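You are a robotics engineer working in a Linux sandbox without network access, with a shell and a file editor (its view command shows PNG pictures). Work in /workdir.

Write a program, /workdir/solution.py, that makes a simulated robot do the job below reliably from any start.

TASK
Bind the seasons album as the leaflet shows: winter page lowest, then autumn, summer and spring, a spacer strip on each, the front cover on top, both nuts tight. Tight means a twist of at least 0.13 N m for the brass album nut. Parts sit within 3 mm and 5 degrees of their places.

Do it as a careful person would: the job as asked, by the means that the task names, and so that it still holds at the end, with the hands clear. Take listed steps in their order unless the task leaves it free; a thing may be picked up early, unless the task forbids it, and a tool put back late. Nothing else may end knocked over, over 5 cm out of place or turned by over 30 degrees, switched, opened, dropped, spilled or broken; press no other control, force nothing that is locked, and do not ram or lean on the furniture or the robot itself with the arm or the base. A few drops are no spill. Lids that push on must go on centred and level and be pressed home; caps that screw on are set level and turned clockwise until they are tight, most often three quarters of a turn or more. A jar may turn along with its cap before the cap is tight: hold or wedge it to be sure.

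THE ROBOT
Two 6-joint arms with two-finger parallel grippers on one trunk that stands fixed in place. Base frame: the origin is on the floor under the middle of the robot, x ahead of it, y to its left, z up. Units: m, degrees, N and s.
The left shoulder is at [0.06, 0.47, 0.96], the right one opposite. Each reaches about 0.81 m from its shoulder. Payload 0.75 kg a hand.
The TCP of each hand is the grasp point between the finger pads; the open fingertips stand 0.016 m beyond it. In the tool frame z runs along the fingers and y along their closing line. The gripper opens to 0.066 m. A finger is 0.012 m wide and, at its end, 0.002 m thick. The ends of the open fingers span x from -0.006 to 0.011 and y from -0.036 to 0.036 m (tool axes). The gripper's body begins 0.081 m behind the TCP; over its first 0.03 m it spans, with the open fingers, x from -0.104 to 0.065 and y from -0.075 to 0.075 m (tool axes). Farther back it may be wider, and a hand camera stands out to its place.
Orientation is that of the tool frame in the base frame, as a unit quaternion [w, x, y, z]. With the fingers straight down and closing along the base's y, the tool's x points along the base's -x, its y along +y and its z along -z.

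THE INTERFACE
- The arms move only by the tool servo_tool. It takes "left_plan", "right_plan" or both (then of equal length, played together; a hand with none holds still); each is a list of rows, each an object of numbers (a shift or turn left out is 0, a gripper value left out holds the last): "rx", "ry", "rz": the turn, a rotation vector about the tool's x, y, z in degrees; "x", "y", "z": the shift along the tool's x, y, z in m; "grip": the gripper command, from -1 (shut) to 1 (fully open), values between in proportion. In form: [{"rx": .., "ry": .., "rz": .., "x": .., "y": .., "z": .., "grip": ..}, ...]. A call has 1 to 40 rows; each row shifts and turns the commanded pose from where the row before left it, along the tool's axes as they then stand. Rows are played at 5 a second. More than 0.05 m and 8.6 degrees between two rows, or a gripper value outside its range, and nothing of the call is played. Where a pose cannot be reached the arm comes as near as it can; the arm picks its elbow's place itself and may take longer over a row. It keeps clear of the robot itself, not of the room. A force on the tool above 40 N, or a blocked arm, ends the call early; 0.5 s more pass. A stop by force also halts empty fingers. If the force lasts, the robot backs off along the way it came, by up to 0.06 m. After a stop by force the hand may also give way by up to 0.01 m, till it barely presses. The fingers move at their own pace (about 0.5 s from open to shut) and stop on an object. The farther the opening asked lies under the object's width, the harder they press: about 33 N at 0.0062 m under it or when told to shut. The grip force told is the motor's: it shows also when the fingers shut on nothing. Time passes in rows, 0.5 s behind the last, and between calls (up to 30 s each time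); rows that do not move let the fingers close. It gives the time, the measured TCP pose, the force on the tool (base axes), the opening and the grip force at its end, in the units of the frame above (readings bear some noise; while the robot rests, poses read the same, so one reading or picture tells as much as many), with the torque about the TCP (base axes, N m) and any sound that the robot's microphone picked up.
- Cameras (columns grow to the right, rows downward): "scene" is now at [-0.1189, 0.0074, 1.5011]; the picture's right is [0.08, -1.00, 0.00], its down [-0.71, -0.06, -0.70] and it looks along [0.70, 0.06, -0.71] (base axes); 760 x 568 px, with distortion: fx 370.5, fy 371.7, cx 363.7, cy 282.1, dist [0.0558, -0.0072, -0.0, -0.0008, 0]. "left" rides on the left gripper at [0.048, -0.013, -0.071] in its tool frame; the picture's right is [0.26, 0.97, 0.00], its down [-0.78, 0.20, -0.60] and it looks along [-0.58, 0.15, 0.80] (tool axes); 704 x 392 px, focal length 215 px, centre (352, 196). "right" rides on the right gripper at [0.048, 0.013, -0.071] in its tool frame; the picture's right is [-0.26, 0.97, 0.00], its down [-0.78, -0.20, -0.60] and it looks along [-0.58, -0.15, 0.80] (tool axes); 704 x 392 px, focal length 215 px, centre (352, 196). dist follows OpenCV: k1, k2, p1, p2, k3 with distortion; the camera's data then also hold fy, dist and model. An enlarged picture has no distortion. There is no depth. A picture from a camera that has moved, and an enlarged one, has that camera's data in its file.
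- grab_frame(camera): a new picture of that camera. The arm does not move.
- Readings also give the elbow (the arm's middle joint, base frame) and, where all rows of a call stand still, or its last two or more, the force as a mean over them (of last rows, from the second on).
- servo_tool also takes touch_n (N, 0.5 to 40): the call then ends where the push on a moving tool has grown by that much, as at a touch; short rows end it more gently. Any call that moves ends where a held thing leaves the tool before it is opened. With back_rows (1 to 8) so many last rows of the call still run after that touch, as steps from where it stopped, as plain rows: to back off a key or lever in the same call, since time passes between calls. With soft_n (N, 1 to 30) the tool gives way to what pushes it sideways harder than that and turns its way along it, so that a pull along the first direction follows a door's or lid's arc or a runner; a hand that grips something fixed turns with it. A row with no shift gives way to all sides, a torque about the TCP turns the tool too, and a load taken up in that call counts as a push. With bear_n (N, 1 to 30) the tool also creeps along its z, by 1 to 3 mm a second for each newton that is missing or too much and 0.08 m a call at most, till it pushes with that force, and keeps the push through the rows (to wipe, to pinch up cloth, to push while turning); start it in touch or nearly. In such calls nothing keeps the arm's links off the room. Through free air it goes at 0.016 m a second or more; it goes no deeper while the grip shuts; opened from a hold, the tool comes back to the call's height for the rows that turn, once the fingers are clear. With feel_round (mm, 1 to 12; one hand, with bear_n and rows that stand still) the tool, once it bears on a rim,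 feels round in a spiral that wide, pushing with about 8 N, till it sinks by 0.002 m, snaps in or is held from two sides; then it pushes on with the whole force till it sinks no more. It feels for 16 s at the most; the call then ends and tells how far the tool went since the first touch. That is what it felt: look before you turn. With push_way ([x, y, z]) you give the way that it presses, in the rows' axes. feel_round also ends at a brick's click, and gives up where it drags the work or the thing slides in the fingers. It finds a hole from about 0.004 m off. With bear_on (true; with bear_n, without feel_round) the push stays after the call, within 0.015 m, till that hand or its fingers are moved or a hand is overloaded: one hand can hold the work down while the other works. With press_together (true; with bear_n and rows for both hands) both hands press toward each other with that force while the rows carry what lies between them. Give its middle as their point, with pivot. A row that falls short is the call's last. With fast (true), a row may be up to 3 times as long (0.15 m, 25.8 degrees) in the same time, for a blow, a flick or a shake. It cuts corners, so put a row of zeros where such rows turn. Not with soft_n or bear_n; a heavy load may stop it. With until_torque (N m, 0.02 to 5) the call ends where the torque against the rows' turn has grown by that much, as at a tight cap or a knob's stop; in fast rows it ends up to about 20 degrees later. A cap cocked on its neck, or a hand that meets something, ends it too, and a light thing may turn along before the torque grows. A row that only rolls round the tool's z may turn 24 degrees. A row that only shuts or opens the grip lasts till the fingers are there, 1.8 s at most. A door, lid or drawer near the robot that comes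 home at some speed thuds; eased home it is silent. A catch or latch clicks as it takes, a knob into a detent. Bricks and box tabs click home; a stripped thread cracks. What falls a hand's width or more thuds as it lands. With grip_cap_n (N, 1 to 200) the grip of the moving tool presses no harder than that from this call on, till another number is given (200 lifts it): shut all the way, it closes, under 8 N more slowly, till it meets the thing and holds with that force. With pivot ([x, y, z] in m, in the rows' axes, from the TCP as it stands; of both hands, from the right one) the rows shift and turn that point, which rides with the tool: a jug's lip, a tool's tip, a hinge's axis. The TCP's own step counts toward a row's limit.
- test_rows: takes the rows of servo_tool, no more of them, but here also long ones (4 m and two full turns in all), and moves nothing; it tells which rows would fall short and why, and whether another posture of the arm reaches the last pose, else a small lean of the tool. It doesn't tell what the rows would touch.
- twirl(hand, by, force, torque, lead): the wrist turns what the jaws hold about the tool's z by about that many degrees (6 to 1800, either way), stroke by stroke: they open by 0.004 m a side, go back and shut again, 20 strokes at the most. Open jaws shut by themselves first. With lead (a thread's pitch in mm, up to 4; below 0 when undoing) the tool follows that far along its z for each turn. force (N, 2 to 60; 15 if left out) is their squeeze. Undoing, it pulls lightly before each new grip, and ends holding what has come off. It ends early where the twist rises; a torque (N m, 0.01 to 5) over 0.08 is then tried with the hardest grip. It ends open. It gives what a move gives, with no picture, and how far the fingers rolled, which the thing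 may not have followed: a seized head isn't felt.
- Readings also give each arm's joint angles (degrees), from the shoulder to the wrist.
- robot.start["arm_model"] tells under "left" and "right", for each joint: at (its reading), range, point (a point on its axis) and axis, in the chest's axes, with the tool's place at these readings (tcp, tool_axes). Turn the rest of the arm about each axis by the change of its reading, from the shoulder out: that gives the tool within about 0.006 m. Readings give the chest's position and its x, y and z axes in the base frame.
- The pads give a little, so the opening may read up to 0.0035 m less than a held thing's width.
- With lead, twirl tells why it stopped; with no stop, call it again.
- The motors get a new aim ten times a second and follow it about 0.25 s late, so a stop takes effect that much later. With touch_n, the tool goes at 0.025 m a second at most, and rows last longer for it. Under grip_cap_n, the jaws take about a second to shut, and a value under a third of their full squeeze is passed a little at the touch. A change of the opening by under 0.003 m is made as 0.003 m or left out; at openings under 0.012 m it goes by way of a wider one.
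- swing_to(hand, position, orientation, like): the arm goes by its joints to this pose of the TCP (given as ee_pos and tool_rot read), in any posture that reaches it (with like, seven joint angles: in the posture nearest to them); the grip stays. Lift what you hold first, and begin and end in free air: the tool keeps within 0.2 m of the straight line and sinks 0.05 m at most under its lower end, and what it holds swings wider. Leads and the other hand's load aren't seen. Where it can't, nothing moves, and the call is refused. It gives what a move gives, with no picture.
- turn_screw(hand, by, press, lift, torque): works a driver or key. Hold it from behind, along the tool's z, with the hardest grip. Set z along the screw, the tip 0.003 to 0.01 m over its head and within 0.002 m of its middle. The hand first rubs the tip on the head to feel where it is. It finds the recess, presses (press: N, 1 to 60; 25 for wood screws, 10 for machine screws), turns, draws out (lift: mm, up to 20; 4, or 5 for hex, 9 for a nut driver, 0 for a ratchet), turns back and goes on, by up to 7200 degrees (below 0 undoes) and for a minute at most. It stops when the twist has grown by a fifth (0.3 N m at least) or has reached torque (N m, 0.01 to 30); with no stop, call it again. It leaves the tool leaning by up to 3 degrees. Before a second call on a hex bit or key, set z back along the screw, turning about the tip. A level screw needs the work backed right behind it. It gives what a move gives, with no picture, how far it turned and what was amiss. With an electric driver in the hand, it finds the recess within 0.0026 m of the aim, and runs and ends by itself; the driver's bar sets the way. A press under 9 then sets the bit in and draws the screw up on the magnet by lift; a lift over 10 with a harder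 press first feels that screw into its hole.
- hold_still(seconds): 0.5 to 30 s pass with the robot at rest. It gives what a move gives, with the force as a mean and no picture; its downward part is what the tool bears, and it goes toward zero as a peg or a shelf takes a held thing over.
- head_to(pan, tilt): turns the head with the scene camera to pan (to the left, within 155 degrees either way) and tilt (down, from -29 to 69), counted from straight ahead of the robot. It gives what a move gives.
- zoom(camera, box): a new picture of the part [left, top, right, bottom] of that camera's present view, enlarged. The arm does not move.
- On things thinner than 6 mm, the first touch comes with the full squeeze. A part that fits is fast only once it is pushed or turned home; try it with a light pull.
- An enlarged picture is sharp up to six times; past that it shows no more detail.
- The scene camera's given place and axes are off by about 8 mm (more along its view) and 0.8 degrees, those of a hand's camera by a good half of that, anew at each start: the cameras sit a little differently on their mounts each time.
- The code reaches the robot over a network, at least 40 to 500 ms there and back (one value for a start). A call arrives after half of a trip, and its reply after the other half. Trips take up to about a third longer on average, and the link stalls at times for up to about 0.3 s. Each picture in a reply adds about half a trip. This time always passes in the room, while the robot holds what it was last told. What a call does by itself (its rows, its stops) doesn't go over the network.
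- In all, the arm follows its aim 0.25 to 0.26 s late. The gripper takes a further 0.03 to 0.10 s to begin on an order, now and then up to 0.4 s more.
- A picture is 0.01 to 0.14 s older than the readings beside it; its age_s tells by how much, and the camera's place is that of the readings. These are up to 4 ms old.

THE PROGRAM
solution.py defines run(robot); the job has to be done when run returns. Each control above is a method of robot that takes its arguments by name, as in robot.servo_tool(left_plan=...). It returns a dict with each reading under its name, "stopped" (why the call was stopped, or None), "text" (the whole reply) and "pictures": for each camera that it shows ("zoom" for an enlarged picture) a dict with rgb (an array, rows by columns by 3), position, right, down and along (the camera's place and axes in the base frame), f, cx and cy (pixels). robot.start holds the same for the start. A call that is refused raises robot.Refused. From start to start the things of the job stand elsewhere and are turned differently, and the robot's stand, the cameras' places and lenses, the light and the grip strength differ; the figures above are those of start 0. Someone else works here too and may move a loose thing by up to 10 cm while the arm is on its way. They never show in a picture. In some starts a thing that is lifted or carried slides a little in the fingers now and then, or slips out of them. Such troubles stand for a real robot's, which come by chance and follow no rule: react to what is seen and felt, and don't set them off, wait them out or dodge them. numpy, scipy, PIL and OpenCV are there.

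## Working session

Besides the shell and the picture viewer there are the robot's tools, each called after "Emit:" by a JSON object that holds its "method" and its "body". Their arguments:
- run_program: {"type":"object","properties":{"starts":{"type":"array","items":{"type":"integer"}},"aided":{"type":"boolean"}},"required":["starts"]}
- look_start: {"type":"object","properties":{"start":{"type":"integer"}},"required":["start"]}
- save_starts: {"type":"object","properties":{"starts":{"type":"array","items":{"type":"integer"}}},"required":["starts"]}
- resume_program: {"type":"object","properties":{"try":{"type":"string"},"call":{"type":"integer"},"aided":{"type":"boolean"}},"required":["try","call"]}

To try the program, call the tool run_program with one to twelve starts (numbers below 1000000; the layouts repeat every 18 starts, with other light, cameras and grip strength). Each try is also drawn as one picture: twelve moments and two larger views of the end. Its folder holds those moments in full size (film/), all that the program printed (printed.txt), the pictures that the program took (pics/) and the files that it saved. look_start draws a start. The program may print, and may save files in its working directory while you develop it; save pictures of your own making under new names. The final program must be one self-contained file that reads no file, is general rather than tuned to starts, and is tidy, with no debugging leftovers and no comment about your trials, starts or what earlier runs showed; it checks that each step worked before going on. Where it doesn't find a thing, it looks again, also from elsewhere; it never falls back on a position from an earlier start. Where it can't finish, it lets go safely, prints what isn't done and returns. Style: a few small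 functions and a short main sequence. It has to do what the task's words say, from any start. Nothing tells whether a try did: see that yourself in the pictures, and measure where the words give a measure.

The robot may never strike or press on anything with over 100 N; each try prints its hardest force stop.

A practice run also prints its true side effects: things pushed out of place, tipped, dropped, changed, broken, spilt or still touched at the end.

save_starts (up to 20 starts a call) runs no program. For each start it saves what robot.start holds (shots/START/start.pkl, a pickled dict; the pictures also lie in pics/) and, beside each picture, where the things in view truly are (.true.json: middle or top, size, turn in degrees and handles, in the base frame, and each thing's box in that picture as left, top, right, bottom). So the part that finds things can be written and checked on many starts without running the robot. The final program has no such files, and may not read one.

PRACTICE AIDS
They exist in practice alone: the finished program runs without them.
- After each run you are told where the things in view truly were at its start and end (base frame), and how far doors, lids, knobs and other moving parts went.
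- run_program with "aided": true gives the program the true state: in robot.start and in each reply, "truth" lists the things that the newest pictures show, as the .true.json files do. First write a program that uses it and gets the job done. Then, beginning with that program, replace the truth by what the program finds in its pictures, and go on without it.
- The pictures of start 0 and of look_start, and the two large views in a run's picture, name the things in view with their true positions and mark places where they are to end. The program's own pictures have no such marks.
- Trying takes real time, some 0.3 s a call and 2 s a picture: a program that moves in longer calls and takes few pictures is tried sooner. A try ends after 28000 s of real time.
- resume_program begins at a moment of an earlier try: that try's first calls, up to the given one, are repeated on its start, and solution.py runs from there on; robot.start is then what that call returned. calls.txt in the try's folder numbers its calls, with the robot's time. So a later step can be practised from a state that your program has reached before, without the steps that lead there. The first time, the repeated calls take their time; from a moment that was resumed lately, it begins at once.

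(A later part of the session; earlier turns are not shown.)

```bash
cd /workdir && ls && wc -l *.py | tail -50 && cat mk.sh && cat kin.py dev.py dev0.py
```

```text
__pycache__
a1.py
a2.py
a3.py
a4.py
a5.py
a6.py
a7.py
an1.py
an2.py
an3.py
an4.py
arm.py
body.py
c1.npy
c1.py
c2.py
c3.py
c4.py
c5.py
cal.py
cal1.pkl
cal3.pkl
cal8.pkl
dbg.py
dev.py
dev0.py
drop.py
e2.py
e3.py
ed.py
exp.py
job.py
kin.py
lg.py
mk.sh
mont.py
n1.py
n2.py
o0.txt
o1.txt
old
p1.py
p2.py
p3.py
p4.py
p5.py
pics
plan.py
pr.sh
probe.py
q1.py
q2.py
q3.py
q4.py
r1.py
r2.py
rect.py
runs
s1.py
s2.py
s3.py
s4.py
s5.py
s6.py
say.txt
see.py
shots
solution.py
start0
t1.py
t2.py
t3.py
t4.py
t5.py
t6.py
t7.py
t8.py
t9.py
v
vis.py
    24 c4.py
    11 c5.py
   270 cal.py
     9 dbg.py
    40 dev.py
     2 dev0.py
    27 drop.py
    15 e2.py
    21 e3.py
     4 ed.py
    49 exp.py
   283 job.py
   134 kin.py
     4 lg.py
    10 mont.py
    13 n1.py
    14 n2.py
    33 p1.py
    21 p2.py
    11 p3.py
    16 p4.py
    31 p5.py
   109 plan.py
     9 probe.py
     9 q1.py
    10 q2.py
     5 q3.py
    16 q4.py
    15 r1.py
    16 r2.py
    30 rect.py
    15 s1.py
    17 s2.py
    18 s3.py
    14 s4.py
     9 s5.py
    11 s6.py
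    55 see.py
  1266 solution.py
    14 t1.py
    42 t2.py
    13 t3.py
    26 t4.py
    73 t5.py
    17 t6.py
    26 t7.py
    17 t8.py
    26 t9.py
   255 vis.py
  3702 total
#!/bin/bash
cat "$@" | grep -v '^from \(kin\|vis\|see\|arm\|plan\|cal\|dev0\) import' > solution.py; python3 -m py_compile solution.py && wc -l solution.py
"""Binds the seasons album with two soft, loosely calibrated arms.

The scene camera maps the parts, and each arm is calibrated against that map through its own camera.
Every part is then picked, measured in the fingers, lined up over the posts and lowered.
Lengths are in metres and angles in radians, unless a name or comment says otherwise.
"""
from contextlib import suppress
from functools import cached_property

import cv2
import numpy as np
from numpy.linalg import inv, norm
from scipy.optimize import least_squares
from scipy.spatial.transform import Rotation


class Trouble(Exception):
    """A step that didn't work."""


# ---------------------------------------------------------------- poses

def rot_z(a):
    return np.array([[np.cos(a), -np.sin(a), 0], [np.sin(a), np.cos(a), 0], [0, 0, 1]])


def rot_y(a):
    return np.array([[np.cos(a), 0, np.sin(a)], [0, 1, 0], [-np.sin(a), 0, np.cos(a)]])


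def pose(R=np.eye(3), p=0):
    T = np.eye(4)
    T[:3, :3], T[:3, 3] = R, p
    return T


def shift(x=0, y=0, z=0):
    return pose(p=[x, y, z])


def twist(d):
    return pose(cv2.Rodrigues(np.array(d[3:], float))[0], d[:3])


def untwist(T):
    return np.r_[T[:3, 3], Rotation.from_matrix(T[:3, :3]).as_rotvec()]


def apply(T, points):
    return points @ T[:3, :3].T + T[:3, 3]


def unit(v):
    return v / (norm(v, axis=-1, keepdims=True) + 1e-12)


def block(x, y, z, step=.01):
    """Points that fill a box."""
    axes = [np.linspace(a, b, int(np.ceil((b - a) / step)) + 1) for a, b in (x, y, z)]
    return np.stack(np.meshgrid(*axes), -1).reshape(-1, 3)


def heading(T):
    return np.arctan2(T[1, 0], T[0, 0])


def levelled(T):
    return pose(rot_z(heading(T)), T[:3, 3])


def pointing(azimuth, lean):
    """A hand whose fingers point down, leaning out toward an azimuth with its camera behind."""
    return rot_z(azimuth) @ rot_y(np.pi - lean)


# ---------------------------------------------------------------- the arms' geometry

SIDE = {'left': 1, 'right': -1}
LINKS = np.array([[0, 0, 0], [.05955, 0, .3], [0, 0, 0], [0, 0, .3], [0, 0, 0], [0, 0, .2]])
TIP = shift(.0025, 0, .016)     # the point between the fingers' ends, from the TCP
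OPEN = .066


def shoulder(hand):
    return np.array([.06, .47 * SIDE[hand], .96])


def chain(hand, q):
    """The TCP's pose, and each joint's place and axis."""
    R, p, places, axes = np.eye(3), shoulder(hand), [], []
    for k, (angle, link) in enumerate(zip(q, LINKS)):
        bends = k in (1, 2, 4)
        places.append(p)
        axes.append(R[:, 1 if bends else 2])
        R = R @ (rot_y(angle) if bends else rot_z(angle))
        p = p + R @ link
    return pose(R, p), np.array(places), np.array(axes)


def forward(hand, q):
    return chain(hand, q)[0]


def inverse(hand, T):
    """Joint angles for a TCP pose; beyond its reach the arm is stretched out."""
    wrist = T[:3, 3] - LINKS[5, 2] * T[:3, 2] - shoulder(hand)
    upper, fore, crank = norm(LINKS[1]), LINKS[3, 2], np.arctan2(LINKS[1, 0], LINKS[1, 2])
    yaw = np.arctan2(wrist[1], wrist[0])
    bend = np.arccos(np.clip((wrist @ wrist - upper ** 2 - fore ** 2) / (2 * upper * fore), -1, 1))
    lift = np.arctan2(norm(wrist[:2]), wrist[2]) - np.arctan2(fore * np.sin(bend), upper + fore * np.cos(bend))
    M = (rot_z(yaw) @ rot_y(lift + bend)).T @ T[:3, :3]
    return np.array([yaw, lift - crank, bend + crank, np.arctan2(M[1, 2], M[0, 2]),
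                     np.arccos(np.clip(M[2, 2], -1, 1)), np.arctan2(M[2, 1], -M[2, 0])])


def weight_torque(hand, q):
    """What the arm's own weight asks of each joint, roughly (N m)."""
    T, places, axes = chain(hand, q)
    masses = np.array([.8, .7, .7]) * (np.array([1, 2, 5]) >= np.arange(6)[:, None])
    centres = np.array([places[1:3].mean(0), places[3:5].mean(0), apply(T, np.array([-.01, 0, -.12]))])
    moment = masses @ centres - masses.sum(1)[:, None] * places
    return 9.8 * (moment[:, 0] * axes[:, 1] - moment[:, 1] * axes[:, 0])


def true_tip(hand, q, errors):
    """Where the fingertips truly are, given the joints' offsets and sag and the shoulder's shift."""
    q = q + errors[:6] + errors[6:12] * weight_torque(hand, q)
    return shift(*errors[12:15]) @ forward(hand, q) @ TIP


def read_pose(reply, hand):
    return pose(Rotation.from_quat(np.roll(reply[hand + '_tool_rot'], -1)).as_matrix(), reply[hand + '_ee_pos'])


from cal import *
import pickle, time
LOG = []; OUT = open('say.txt', 'w')
np.set_printoptions(precision=2, suppress=True, linewidth=200)
MD = np.array([1e3, 1e3, 1e3, 57.3, 57.3, 57.3])
def log(*a):
    LOG.append(pickle.dumps(a))
def say(arm, *a):
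    print(f'{arm.robot.t:4.0f}s #{arm.robot.n}', arm.hand[0], *a, file=OUT, flush=True)
def dump():
    pickle.dump(LOG, open('log.pkl', 'wb'))
def state(bench):
    return dict(album=bench.album, head=bench.head.errors, bound=bench.bound, arms=[(a.errors, a.mount, a.extra, a.aim, a.way) for a in bench.arms])
class Counted:
    def __init__(self, robot): self.__dict__.update(robot=robot, n=0, t=0)
    def __getattr__(self, name):
        a = getattr(self.robot, name)
        if name in ('start', 'Refused'): return a
        def call(**kw):
            self.n += 1
            r = a(**kw); self.t = r.get('t', self.t)
            return r
        return call
def save(bench, k):
    R = bench.head.robot
    d = dict(k=k, album=bench.album, bound=bench.bound, before=(bench.before.picture, bench.before.T), head={a: b for a, b in vars(bench.head).items() if a != 'robot'},
             arms=[{a: b for a, b in vars(arm).items() if a != 'robot'} for arm in bench.arms])
    pickle.dump(d, open(f'state{k}_{R.n}.pkl', 'wb'))
def restore(robot, path):
    d = pickle.load(open(path, 'rb'))
    bench = Bench.__new__(Bench); bench.head = Head.__new__(Head); bench.arms = [Arm.__new__(Arm) for _ in SIDE]
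    for o, v in zip([bench.head] + bench.arms, [d['head']] + d['arms']): vars(o).update(v, robot=robot)
    bench.album, bench.bound, bench.loose, bench.missed = d['album'], d['bound'], [], []
    if 'before' in d: bench.now = bench.before = View(*d['before'])
    return bench, d['k']
def truth(arm):
    if not arm.robot.start.get('truth') and not globals().get('AIDED'): return ''
    t = arm.robot.grab_frame(camera=arm.hand).get('truth')
    t = t['things'] if isinstance(t, dict) else t
    return [(x['centre'], x.get('yaw'), x.get('tilt')) for x in (t or []) if 'nut' in x['name'] and x['centre'][2] > .79]
def say(*a): pass
def log(*a): pass
```

```bash
cd /workdir && cat vis.py arm.py
```

```text
from kin import *
# ---------------------------------------------------------------- the parts' outlines
# An outline has a row for each bit of edge, in the part's frame (origin: the middle of its top face):
# place (0:3), tangent (3:6), the way to its paint (6:9), which paint (9), the depth of the side wall
# that shows below it (10) and, for the flanks of a round rod, the signed radius (11).

def rectangle(x, y, width, height, degrees=0):
    corners = np.array([[-1, -1], [1, -1], [1, 1], [-1, 1]]) * [width / 2, height / 2]
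    return corners @ rot_z(np.radians(degrees))[:2, :2].T + [x, y]


def circle(x, y, radius, sides=14):
    a = np.arange(sides) * 2 * np.pi / sides
    return np.c_[np.cos(a), np.sin(a)] * radius / np.cos(np.pi / sides) + [x, y]


def edges(corners, z=0, paint=0, inside=1, wall=0, step=4):
    """The edge round an anticlockwise polygon, in mm."""
    rows = []
    for a, b in zip(np.array(corners), np.roll(corners, -1, 0)):
        count, (tx, ty) = max(1, round(norm(b - a) / step)), unit(b - a)
        rows += [[*(a + (b - a) * (k + .5) / count), z, tx, ty, 0, -ty * inside, tx * inside, 0, paint, wall, 0]
                 for k in range(count)]
    return rows


def holes(x):
    return edges(circle(x, 30, 3.3), inside=-1) + edges(circle(x, -30, 3.3), inside=-1)


def posts(lowest):
    return [[-56, y, z, 0, 0, 1, 0, 0, 0, 1, 0, r] for y in (-30, 30) for z in range(lowest, 59, 2) for r in (-2.9, 2.9)]


def metres(rows):
    return np.array(rows, float) / [1000, 1000, 1000, 1, 1, 1, 1, 1, 1, 1, 1000, 1000]


def page(photo_turn):
    return metres(edges(rectangle(0, 0, 129.6, 89.8), wall=3) + holes(-56)
                  + [[-44.3, y, 0, 0, 1, 0, -1, 0, 0, 0, 0, 0] for y in range(-40, 41, 5)]
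                  + edges(rectangle(35.8, -32, 47, 14.7), paint=1)
                  + edges(rectangle(-16.3, 8.35, 47.9, 56.8, photo_turn), paint=1)
                  + edges(circle(31, 2, 5, 10), z=9, paint=1))


def fingers(gap):
    """The fingers' silhouettes as the hand's camera sees them, from the point between their ends."""
    rows = []
    for s in (1, -1):
        for x, way, inward in ((.0053, [.21, s * .41, -1], [-1, 0, 0]), (-.0053, [-.29, s * .07, -1], [0, s, 0])):
            rows += [[*(t * np.array(way) + [x, s * gap / 2, 0]), *unit(np.array(way)), *inward, s + 1, 0, 0]
                     for t in np.linspace(.002, .024, 12)]
        rows += [[x, s * gap / 2, 0, 1, 0, 0, 0, s, 0, s + 1, 0, 0] for x in np.linspace(-.004, .004, 8)]
    return np.array(rows)


HEART = [(10, -25.6), (14, -18.5), (26.5, -7.5), (29.2, -1), (26.5, 6), (19.5, 8.4), (12.5, 5.5), (10, 1),
         (7.5, 5.5), (.5, 8.4), (-6.5, 6), (-9.2, -1), (-6.5, -7.5), (6, -18.5)]
OUTLINE = dict(
    winter=page(5), autumn=page(2), summer=page(-1), spring=page(-4),
    cover=metres(edges(rectangle(0, 0, 136, 96), wall=4) + holes(-56) + edges(HEART, z=10, paint=1, wall=10)),
    strip=metres(edges(rectangle(0, 0, 17.8, 89.8), wall=9, step=3) + holes(0)),
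    nut=metres(edges(circle(0, 0, 10.1, 24), z=-.5, wall=9) + edges(circle(0, 0, 3, 12), paint=1)),
    back=metres(edges(rectangle(1.8, 0, 122.1, 82.3), inside=-1) + edges(rectangle(0, -.2, 135.4, 94.8), wall=4, step=6) + posts(4)))
COLOUR = dict(winter=(66, 1, -31), autumn=(67, 14, 42), summer=(85, -9, 42), spring=(65, -35, 27),    # Lab
              cover=(29, 30, 10), strip=(54, 8, 29), nut=(24, 8, 28), back=(25, 25, 9))
THICK = dict(winter=.003, autumn=.003, summer=.003, spring=.003, cover=.004, strip=.009, nut=.010, back=.004)
PAGES = ('winter', 'autumn', 'summer', 'spring')
FLATS = PAGES + ('cover',)
REST = .008     # the bars that pages and cover are laid out on


# ---------------------------------------------------------------- seeing

def camera_pose(picture):
    u, _, v = np.linalg.svd(np.c_[picture['right'], picture['down'], picture['along']])
    return pose(u @ v, picture['position'])


class View:
    """A picture, the pose of the camera that took it, and the reading which that pose comes from."""

    def __init__(self, picture, T, reading=None):
        self.picture, self.T, self.reading = picture, T, reading
        self.rgb = picture['rgb'].astype('f4') / 255
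        self.lab = cv2.cvtColor(cv2.GaussianBlur(self.rgb, (0, 0), .8), cv2.COLOR_RGB2Lab)

    def balanced(self, points, gamma):
        """The colours at these points without the picture's cast, with its middle tones shifted by a gamma."""
        rgb = cv2.remap(self.rgb, self.project(points).astype('f4'), None, cv2.INTER_LINEAR)
        return cv2.cvtColor(np.clip((rgb / self.white) ** gamma * .86, 0, 1), cv2.COLOR_RGB2Lab)

    @cached_property
    def white(self):
        return np.percentile(self.rgb.reshape(-1, 3), 95, 0).astype('f4')

    def project(self, points):
        p, local = self.picture, apply(inv(self.T), points)
        x = local[..., :2] / np.maximum(local[..., 2:], 1e-3)
        if 'dist' in p:
            k1, k2, p1, p2, k3 = p['dist']
            r = (x * x).sum(-1, keepdims=True)
            x = x * (1 + k1 * r + k2 * r ** 2 + k3 * r ** 3) + 2 * x * (x @ [p2, p1])[..., None] + r * [p2, p1]
        return x * [p['f'], p.get('fy', p['f'])] + [p['cx'] - .5, p['cy'] - .5]

    def at(self, pixels):
        return cv2.remap(self.lab, pixels.astype('f4'), None, cv2.INTER_LINEAR, borderValue=(np.nan,) * 3)

    def hide(self, points):
        """Blanks what lies behind these points' hull."""
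        hull = cv2.convexHull(np.clip(self.project(points), -9000, 9000).astype('i4'))
        self.lab[cv2.fillConvexPoly(np.zeros(self.lab.shape[:2], 'u1'), hull, 1) > 0] = np.nan

    def hide_fingers(self, tip, gap):
        for s in (1, -1):
            self.hide(apply(tip, np.array([[x * (.0065 + .3 * t), s * (gap / 2 - .001 + y * (.002 + .5 * t)), .001 - t]
                                           for t in (0, .055) for x in (-1, 1) for y in (0, 1)])))


def silhouette(view, outline, T):
    """An outline's points as seen from the camera, their pixels, and the picture's way to their paint."""
    points, tangent, inward = outline[:, :3].copy(), outline[:, 3:6], outline[:, 6:9]
    to_eye = apply(inv(T), view.T[:3, 3]) - points
    points[:, 2] -= outline[:, 10] * ((to_eye * inward).sum(1) < 0)
    flank = np.cross(tangent, to_eye)
    flank = unit(flank) * outline[:, 11:]
    points += flank
    pixels, ahead, within = (view.project(apply(T, points + 1e-4 * d)) for d in (0, tangent, inward - unit(flank)))
    normals = unit(ahead - pixels)[:, ::-1] * [1, -1]
    return points, pixels, normals * np.sign(((within - pixels) * normals).sum(1))[:, None]


def edge_candidates(view, paints, pixels, normals, reach):
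    """Offsets along each normal at which an edge lies, weighed by its strength and the paint beside it."""
    s = np.arange(-reach - 4, reach + 5)
    profile = view.at(pixels[:, None] + s[:, None] * normals[:, None]) * [.7, 1, 1]
    slope = norm(profile[:, 2:] - profile[:, :-2], axis=2)
    a, b, c = slope[:, 2:-4], slope[:, 3:-3], slope[:, 4:-2]
    offsets = s[4:-4] + .5 * (a - c) / np.minimum(a - 2 * b + c, -1e-6)
    weights = ((b > a) & (b >= c)) * b * b / (b * b + 16)
    beside = profile[:, 7:-1] * [.6, 1, 1]
    seen = np.isfinite(beside[:, reach, 0] + b[:, reach])
    for paint in np.unique(paints[seen]):
        mine = paints == paint
        weights[mine] /= 1 + ((beside[mine] - np.median(beside[mine & seen, reach], 0)) ** 2).sum(2) / 200
    return np.nan_to_num(offsets), np.nan_to_num(weights), seen


def lenient(misses):
    """Misses in standard deviations, shrunk so that a wild one doesn't rule a fit."""
    return misses / (1 + misses @ misses / 9) ** .35


class Fit:
    """An outline matched to a picture's edges, starting from a pose that is off by about `spread`."""

    def __init__(self, view, outline, start, reach=8, spread=(.01, .01, .01, .1, .1, .1)):
        T, prior = start, np.diag(1 / np.square(spread))
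        for reach in (reach, max(4, reach // 2), 3):
            points, pixels, normals = silhouette(view, outline, T)
            offsets, weights, seen = edge_candidates(view, outline[:, 9], pixels, normals, reach)
            J = np.stack([((view.project(apply(T @ twist(1e-5 * e), points)) - pixels) * normals).sum(1) / 1e-5
                          for e in np.eye(6)], 1)
            step, gone = np.zeros(6), untwist(inv(start) @ T)
            for blur in np.geomspace(reach * .6, max(.7, reach * .2), 8):
                pull = weights * np.exp(-.5 * ((offsets - (J @ step)[:, None]) / blur) ** 2)
                JW = J.T / (pull.sum(1) + .15) / max(blur, 1) ** 2
                info = JW * pull.sum(1) @ J
                step = np.linalg.solve(info + prior, JW @ (pull * offsets).sum(1) - prior @ gone)
            T = T @ twist(step)
        self.view, self.T, self.hits, self.seen = view, T, pull.max(1), seen.mean()
        self.match = self.hits.sum() / max(seen.sum(), .25 * len(seen))
        self.camera = inv(T) @ view.T
        ray = np.r_[self.camera[:3, 3], 0, 0, 0] * .003
        floor = np.diag(np.square([.00015, .00015, .00015, .003, .003, .002])) + np.outer(ray, ray)
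        self.root = np.linalg.cholesky(inv(inv(info + np.eye(6)) + floor)).T

    def covers(self, point):
        """Whether the part's middle is in line with a point, as the camera sees it."""
        eye = self.view.T[:3, 3]
        return norm(np.cross(point - eye, unit(self.T[:3, 3] - eye))) < .015

    def miss(self, camera, T):
        """How badly these poses of the camera and the part agree with the picture."""
        D = self.camera @ inv(camera) @ T
        return lenient(self.root @ np.r_[D[:3, 3], D[2, 1], D[0, 2], D[1, 0]])


def find_fingers(view):
    """The open fingers in a hand camera's view whose pose is given from their ends."""
    outline = fingers(OPEN)
    _, pixels, normals = silhouette(view, outline, pose())
    starts = [pose(p=view.T[:3, :3] @ d * .001) for d in np.mgrid[-16:17, -16:17, -15:16:5].reshape(3, -1).T]
    pixels = np.array([view.project(apply(T, outline[:, :3])) for T in starts])
    darker = np.nan_to_num(view.at(pixels - 2 * normals) - view.at(pixels + 2 * normals))[..., 0]
    start = starts[np.clip(darker, -20, 20).sum(1).argmax()]
    return Fit(view, outline, start, 4, (.004, .004, .004, .01, .01, .01))


def likeness(lab, kind):
    """How much these colours look like a part's, from 0 to 1."""
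    hue, chroma = unit(np.array(COLOUR[kind][1:])), norm(COLOUR[kind][1:])
    off = (lab - COLOUR[kind]) @ np.array([[1 / 14, 0, 0], [0, *hue / (.3 * chroma)], [0, -hue[1] / 8, hue[0] / 8]]).T
    return cv2.blur(np.exp(-.5 * (off ** 2).sum(2)).astype('f4'), (2, 2))


def colour_guesses(view, kind, plane, reach, count, gammas=(.7, 1, 1.4)):
    """The likeliest poses of a part within a reach (x, y) of a plane's origin, by its colour, with their scores."""
    cell = .002
    x, y = np.meshgrid(*[np.arange(-r - .08, r + .08, cell) for r in reach], indexing='ij')
    grid = np.dstack([x, y, 0 * x])
    maps = np.dstack([likeness(view.balanced(apply(plane, grid), gamma), kind) for gamma in gammas])
    rim = OUTLINE[kind]
    rim = rim[(rim[:, 9] == 0) & ((rim[:, 10] > 0) | (kind in ('back', 'strip')))]
    turns, scores = np.radians(np.arange(0, 1 if kind == 'nut' else 180, 5)), []
    for turn in turns:
        kernel = np.zeros((101, 101), 'f4')
        for depth in (.0035, -.005):
            i = np.round((rim[:, :3] + depth * rim[:, 6:9]) @ rot_z(turn).T / cell).astype(int) + 50
            np.add.at(kernel, (i[:, 0], i[:, 1]), np.sign(depth) / len(rim))
        scores.append(np.atleast_3d(cv2.filter2D(maps, -1, kernel, borderType=cv2.BORDER_CONSTANT)).max(2))
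    best, turn = np.max(scores, 0) * (abs(grid[..., :2]) < reach).all(2), turns[np.argmax(scores, 0)]
    for _ in range(count):
        i = np.unravel_index(best.argmax(), best.shape)
        yield best[i], plane @ pose(rot_z(turn[i]), grid[i])
        best[norm(grid - grid[i], axis=2) < .02] = 0


def either_way(view, kind, T):
    """The fit of a part that lies at about this pose, or turned end for end."""
    return max((Fit(view, OUTLINE[kind], T @ pose(rot_z(a)), 8, (.01, .01, .01, .08, .08, .1)) for a in (0, np.pi)),
               key=lambda fit: fit.match)


def detect(view, kind, plane, reach, count=1):
    """Fits of the parts of a kind that lie level within a reach of a plane's origin, the best first."""
    found = []
    for score, T in colour_guesses(view, kind, plane, reach, count + 3):
        if score > .15 and all(norm((T - f.T)[:2, 3]) > .02 for _, f in found):
            fit = either_way(view, kind, T)
            if score * fit.match ** 2 > .1:
                found.append((score * fit.match ** 2, fit))
    return [fit for _, fit in sorted(found, key=lambda f: -f[0])[:count]]


def detect_askew(view, kind, near):
    """The best fit of a part that lies at any slope close to a point."""
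    slopes = [rot_z(2.4 * k) @ rot_y(.125 * np.sqrt(k)) for k in range(60)]
    planes = [pose(R, near) for R in slopes if R[:, 2] @ unit(view.T[:3, 3] - near) > .25]
    guesses = [guess for plane in planes for guess in colour_guesses(view, kind, plane, (.03, .03), 1, [1])]
    fit = max((either_way(view, kind, T) for _, T in sorted(guesses, key=lambda g: -g[0])[:20]), key=lambda fit: fit.match)
    return Fit(view, OUTLINE[kind], fit.T, 5)


from vis import *
# ---------------------------------------------------------------- the robot

BODY = apply(inv(TIP), np.vstack([block((-.025, .025), (-.075, .075), (-.108, -.081)),
                                  block((.04, .068), (-.027, .027), (-.095, -.068)),
                                  block((-.104, -.025), (-.03, .03), (-.135, -.08), .014),
                                  block((-.045, .045), (-.045, .045), (-.24, -.11), .03)]))
SHAKEN = [0, 2, 3, 4, 5]    # the shoulder's friction is too great to be shaken free


def finger_points(gap):
    return np.array([[x * (.0053 + .27 * t), s * (gap / 2 + .41 * t), -t]
                     for t in np.linspace(0, .08, 11) for x in (-1, -.5, 0, .5, 1) for s in (1, -1)])


def lag(hand, q, way):
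    """How far each joint's command has to lie beyond its goal, for weight and for friction the way it goes."""
    load = weight_torque(hand, q)
    sag = np.array([0, -.07, -.55, 0, .07, 0]) - np.array([0, .171, 0, .6, 1.05, 0]) * load
    return np.radians(sag + way * np.array([.22, .28 + .064 * load[1], .28, .12, .17, .17]))


def tremor(q, row, size):
    """Quick swings that free the SHAKEN joints; those of the base and the elbow go with `size`."""
    c, s = np.cos(1.3 * row), np.sin(1.3 * row)
    return np.array([.009 * size * np.sin(1.7 * row), 0, -.008 * size * s,
                     .01 * c / np.sin(q[4]), .01 * s, -.01 * c / np.tan(q[4])])


class Head:
    """The scene camera."""
    SPREAD = np.array([.008, .008, .012, .012, .012, .012])

    def __init__(self, robot):
        self.robot, self.errors, self.whole = robot, np.zeros(6), robot.start['pictures']['scene']

    def camera(self, reading, errors):
        return reading @ twist(errors)

    def turn(self, pan, tilt):
        self.robot.head_to(pan=pan, tilt=tilt)
        self.whole = self.robot.grab_frame(camera='scene')['pictures']['scene']

    def look(self, point, radius):
        """An enlarged view of the table round a point."""
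        size = np.array(self.whole['rgb'].shape[1::-1])
        corners = View(self.whole, camera_pose(self.whole)).project(point + block((-.6, .6), (-1, 1), (0, 0), 2) * radius)
        half = size * np.clip((np.ptp(corners, axis=0) / size).max(), 1 / 7, 1) / 2
        middle = np.clip((corners.min(0) + corners.max(0)) / 2, half, size - half)
        picture = self.robot.zoom(camera='scene', box=[*map(float, np.r_[middle - half, middle + half])])['pictures']['zoom']
        return View(picture, self.camera(camera_pose(picture), self.errors), camera_pose(picture))


class Arm:
    """An arm with its hand and camera. Poses given to it and told by it are true poses of the fingertips."""
    SPREAD = np.repeat([.03, .06, .003, .02, .002, .0005, .008], 3)

    def __init__(self, robot, hand):
        self.robot, self.hand, self.errors = robot, hand, np.zeros(21)
        self.mount = inv(read_pose(robot.start, hand) @ TIP) @ camera_pose(robot.start['pictures'][hand])
        self.way, self.extra = np.zeros(6), np.zeros(6)
        self.read(robot.start)
        self.aim = self.q

    def read(self, reply):
        self.q, self.gap = inverse(self.hand, read_pose(reply, self.hand)), reply[self.hand + '_gripper_width']
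        self.reply = reply

    @property
    def tip(self):
        return true_tip(self.hand, self.q, self.errors)

    def solve(self, T):
        """The joint readings at which the fingertips have this pose."""
        true = inverse(self.hand, shift(*-self.errors[12:15]) @ T @ inv(TIP))
        q = true - self.errors[:6]
        for _ in range(2):
            q = true - self.errors[:6] - self.errors[6:12] * weight_torque(self.hand, q)
        return q

    def camera(self, reading, errors):
        return true_tip(self.hand, reading, errors) @ twist(errors[15:]) @ self.mount

    def look(self):
        picture = self.robot.grab_frame(camera=self.hand)['pictures'][self.hand]
        view = View(picture, self.camera(self.q, self.errors), self.q)
        view.hide_fingers(self.tip, self.gap)
        return view

    def call(self, control, **arguments):
        """Uses one of the robot's controls, and keeps track of the arm."""
        try:
            self.read(control(**arguments))
            fault = self.reply['stopped']
        except self.robot.Refused as refusal:
            fault = refusal
        if fault:
            self.aim, self.way = self.q + lag(self.hand, self.q, 0) + self.extra, np.zeros(6)
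            raise Trouble(f'the {self.hand} arm was stopped ({fault})')

    def open(self, gap, **options):
        self.call(self.robot.servo_tool, **{self.hand + '_plan': [{'grip': 2 * gap / OPEN - 1}]}, **options)

    def rows_to(self, aim):
        """The rows that take the command to these joint angles."""
        def step(a, b):
            d = untwist(inv(forward(self.hand, a)) @ forward(self.hand, b))
            return np.r_[d[:3], np.degrees(d[3:])]
        whole = step(self.aim, aim)
        aims = np.linspace(self.aim, aim, 2 + int(max(norm(whole[:3]) / .045, norm(whole[3:]) / 8.3)))
        self.aim = aim
        return [dict(zip(('x', 'y', 'z', 'rx', 'ry', 'rz'), step(a, b).tolist())) for a, b in zip(aims, aims[1:])]

    def play(self, path, shake=0, learn=.3, **options):
        """Runs through joint angles, a row each, making up for sag and friction, and learns from what it misses by."""
        rows, peak = [], self.q
        for k, q in enumerate(path):
            gone = q - peak
            moves = (gone * self.way > 0) | (abs(gone) > np.radians(.12))
            self.way, peak = np.where(moves, np.sign(gone), self.way), np.where(moves, q, peak)
            if shake:
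                self.way[SHAKEN], peak[SHAKEN] = 0, q[SHAKEN]
            fade = min(1, (len(path) - 1 - k) / 4) * (shake > 0)
            rows += self.rows_to(peak + lag(self.hand, q, self.way) + self.extra + fade * tremor(q, k, shake))
        for k in range(0, len(rows), 40):
            self.call(self.robot.servo_tool, **{self.hand + '_plan': rows[k:k + 40]}, **options)
        log('play', self.hand, np.array(path), self.aim, self.q, self.way, shake, self.extra)
        self.extra = np.clip(self.extra + learn * (peak - self.q), -.01, .01)

    def leg(self, poses, speed=.15):
        """Joint angles for each row of a move through these poses that starts and ends gently."""
        steps = np.array([untwist(inv(a) @ b) for a, b in zip(poses, poses[1:])])
        time = np.r_[0, np.cumsum(np.maximum(norm(steps[:, :3], axis=1) / speed, norm(steps[:, 3:], axis=1) / .65) + 1e-9)]
        count = int(np.ceil(5 * time[-1])) + 3
        pace = np.minimum(np.minimum(np.arange(count) + 1, (count - np.arange(count)) ** 2 / 3), 3)
        angles = np.array([self.solve(T) for T in poses])
        return list(np.array([np.interp(np.cumsum(pace) / pace.sum() * time[-1], time, a) for a in angles.T]).T)

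    def line(self, start, goal, speed=.15):
        step = untwist(inv(start) @ goal)
        return self.leg([start @ twist(step * s) for s in np.linspace(0, 1, 12)], speed)

    def slide(self, goal, speed=.08):
        self.play(self.line(self.tip, goal, speed))

    def travel(self, goal, terrain, load=np.zeros((0, 3)), margin=.015):
        """Goes to a pose, lifting the hand and its load just clear of what stands on the way."""
        points = np.vstack([BODY, finger_points(self.gap), load])
        poses = [true_tip(self.hand, q, self.errors) for q in np.linspace(self.q, self.solve(goal), 60)]
        lift = np.array([max(0, margin - terrain.clearance(apply(T, points))) for T in poses])
        along = np.r_[0, np.cumsum([norm(untwist(inv(a) @ b) * [1, 1, 1, .1, .1, .1]) for a, b in zip(poses, poses[1:])])]
        lift = (lift - np.maximum(abs(along - along[:, None]) - .025, 0)).max(1)
        poses = [shift(z=z) @ T for z, T in zip(lift, poses)]
        self.play((self.line(self.tip, poses[0]) if lift[0] > .001 else []) + self.leg(poses)
                  + (self.line(poses[-1], goal, .08) if lift[-1] > .001 else []))

    def wiggle(self, goal, shake, rows=13, learn=0):
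        """Makes a short move while shaking, so that neither the joints nor a held part stick."""
        pace = np.minimum(np.arange(1, rows + 1) / max(rows - 4, 1), 1)
        self.play(self.q + np.outer(pace, self.solve(goal) - self.q), shake, learn)

    def settle(self, goal, tolerance, shake=1, tries=4):
        """Moves till the fingertips are at a pose, as well as sticking joints allow."""
        for _ in range(tries):
            self.wiggle(goal, shake, 8, .4)
            say(self, 'settle', (self.tip - goal)[:3, 3] * 1e3)
            if norm((self.tip - goal)[:3, 3] * [1, 1, .6]) < tolerance:
                return

    def swing(self, T):
        """Goes to a pose in free air by the robot's own way, which also fixes where the command stands."""
        before, self.aim = self.q, self.solve(T)
        T = forward(self.hand, self.aim)
        self.call(self.robot.swing_to, hand=self.hand, position=T[:3, 3].tolist(),
                  orientation=np.roll(Rotation.from_matrix(T[:3, :3]).as_quat(), 1).tolist())
        self.way = np.sign(self.q - before)

    @property
    def rest(self):
        return pose(pointing(0, 0), [.3, .5 * SIDE[self.hand], 1.03])
```

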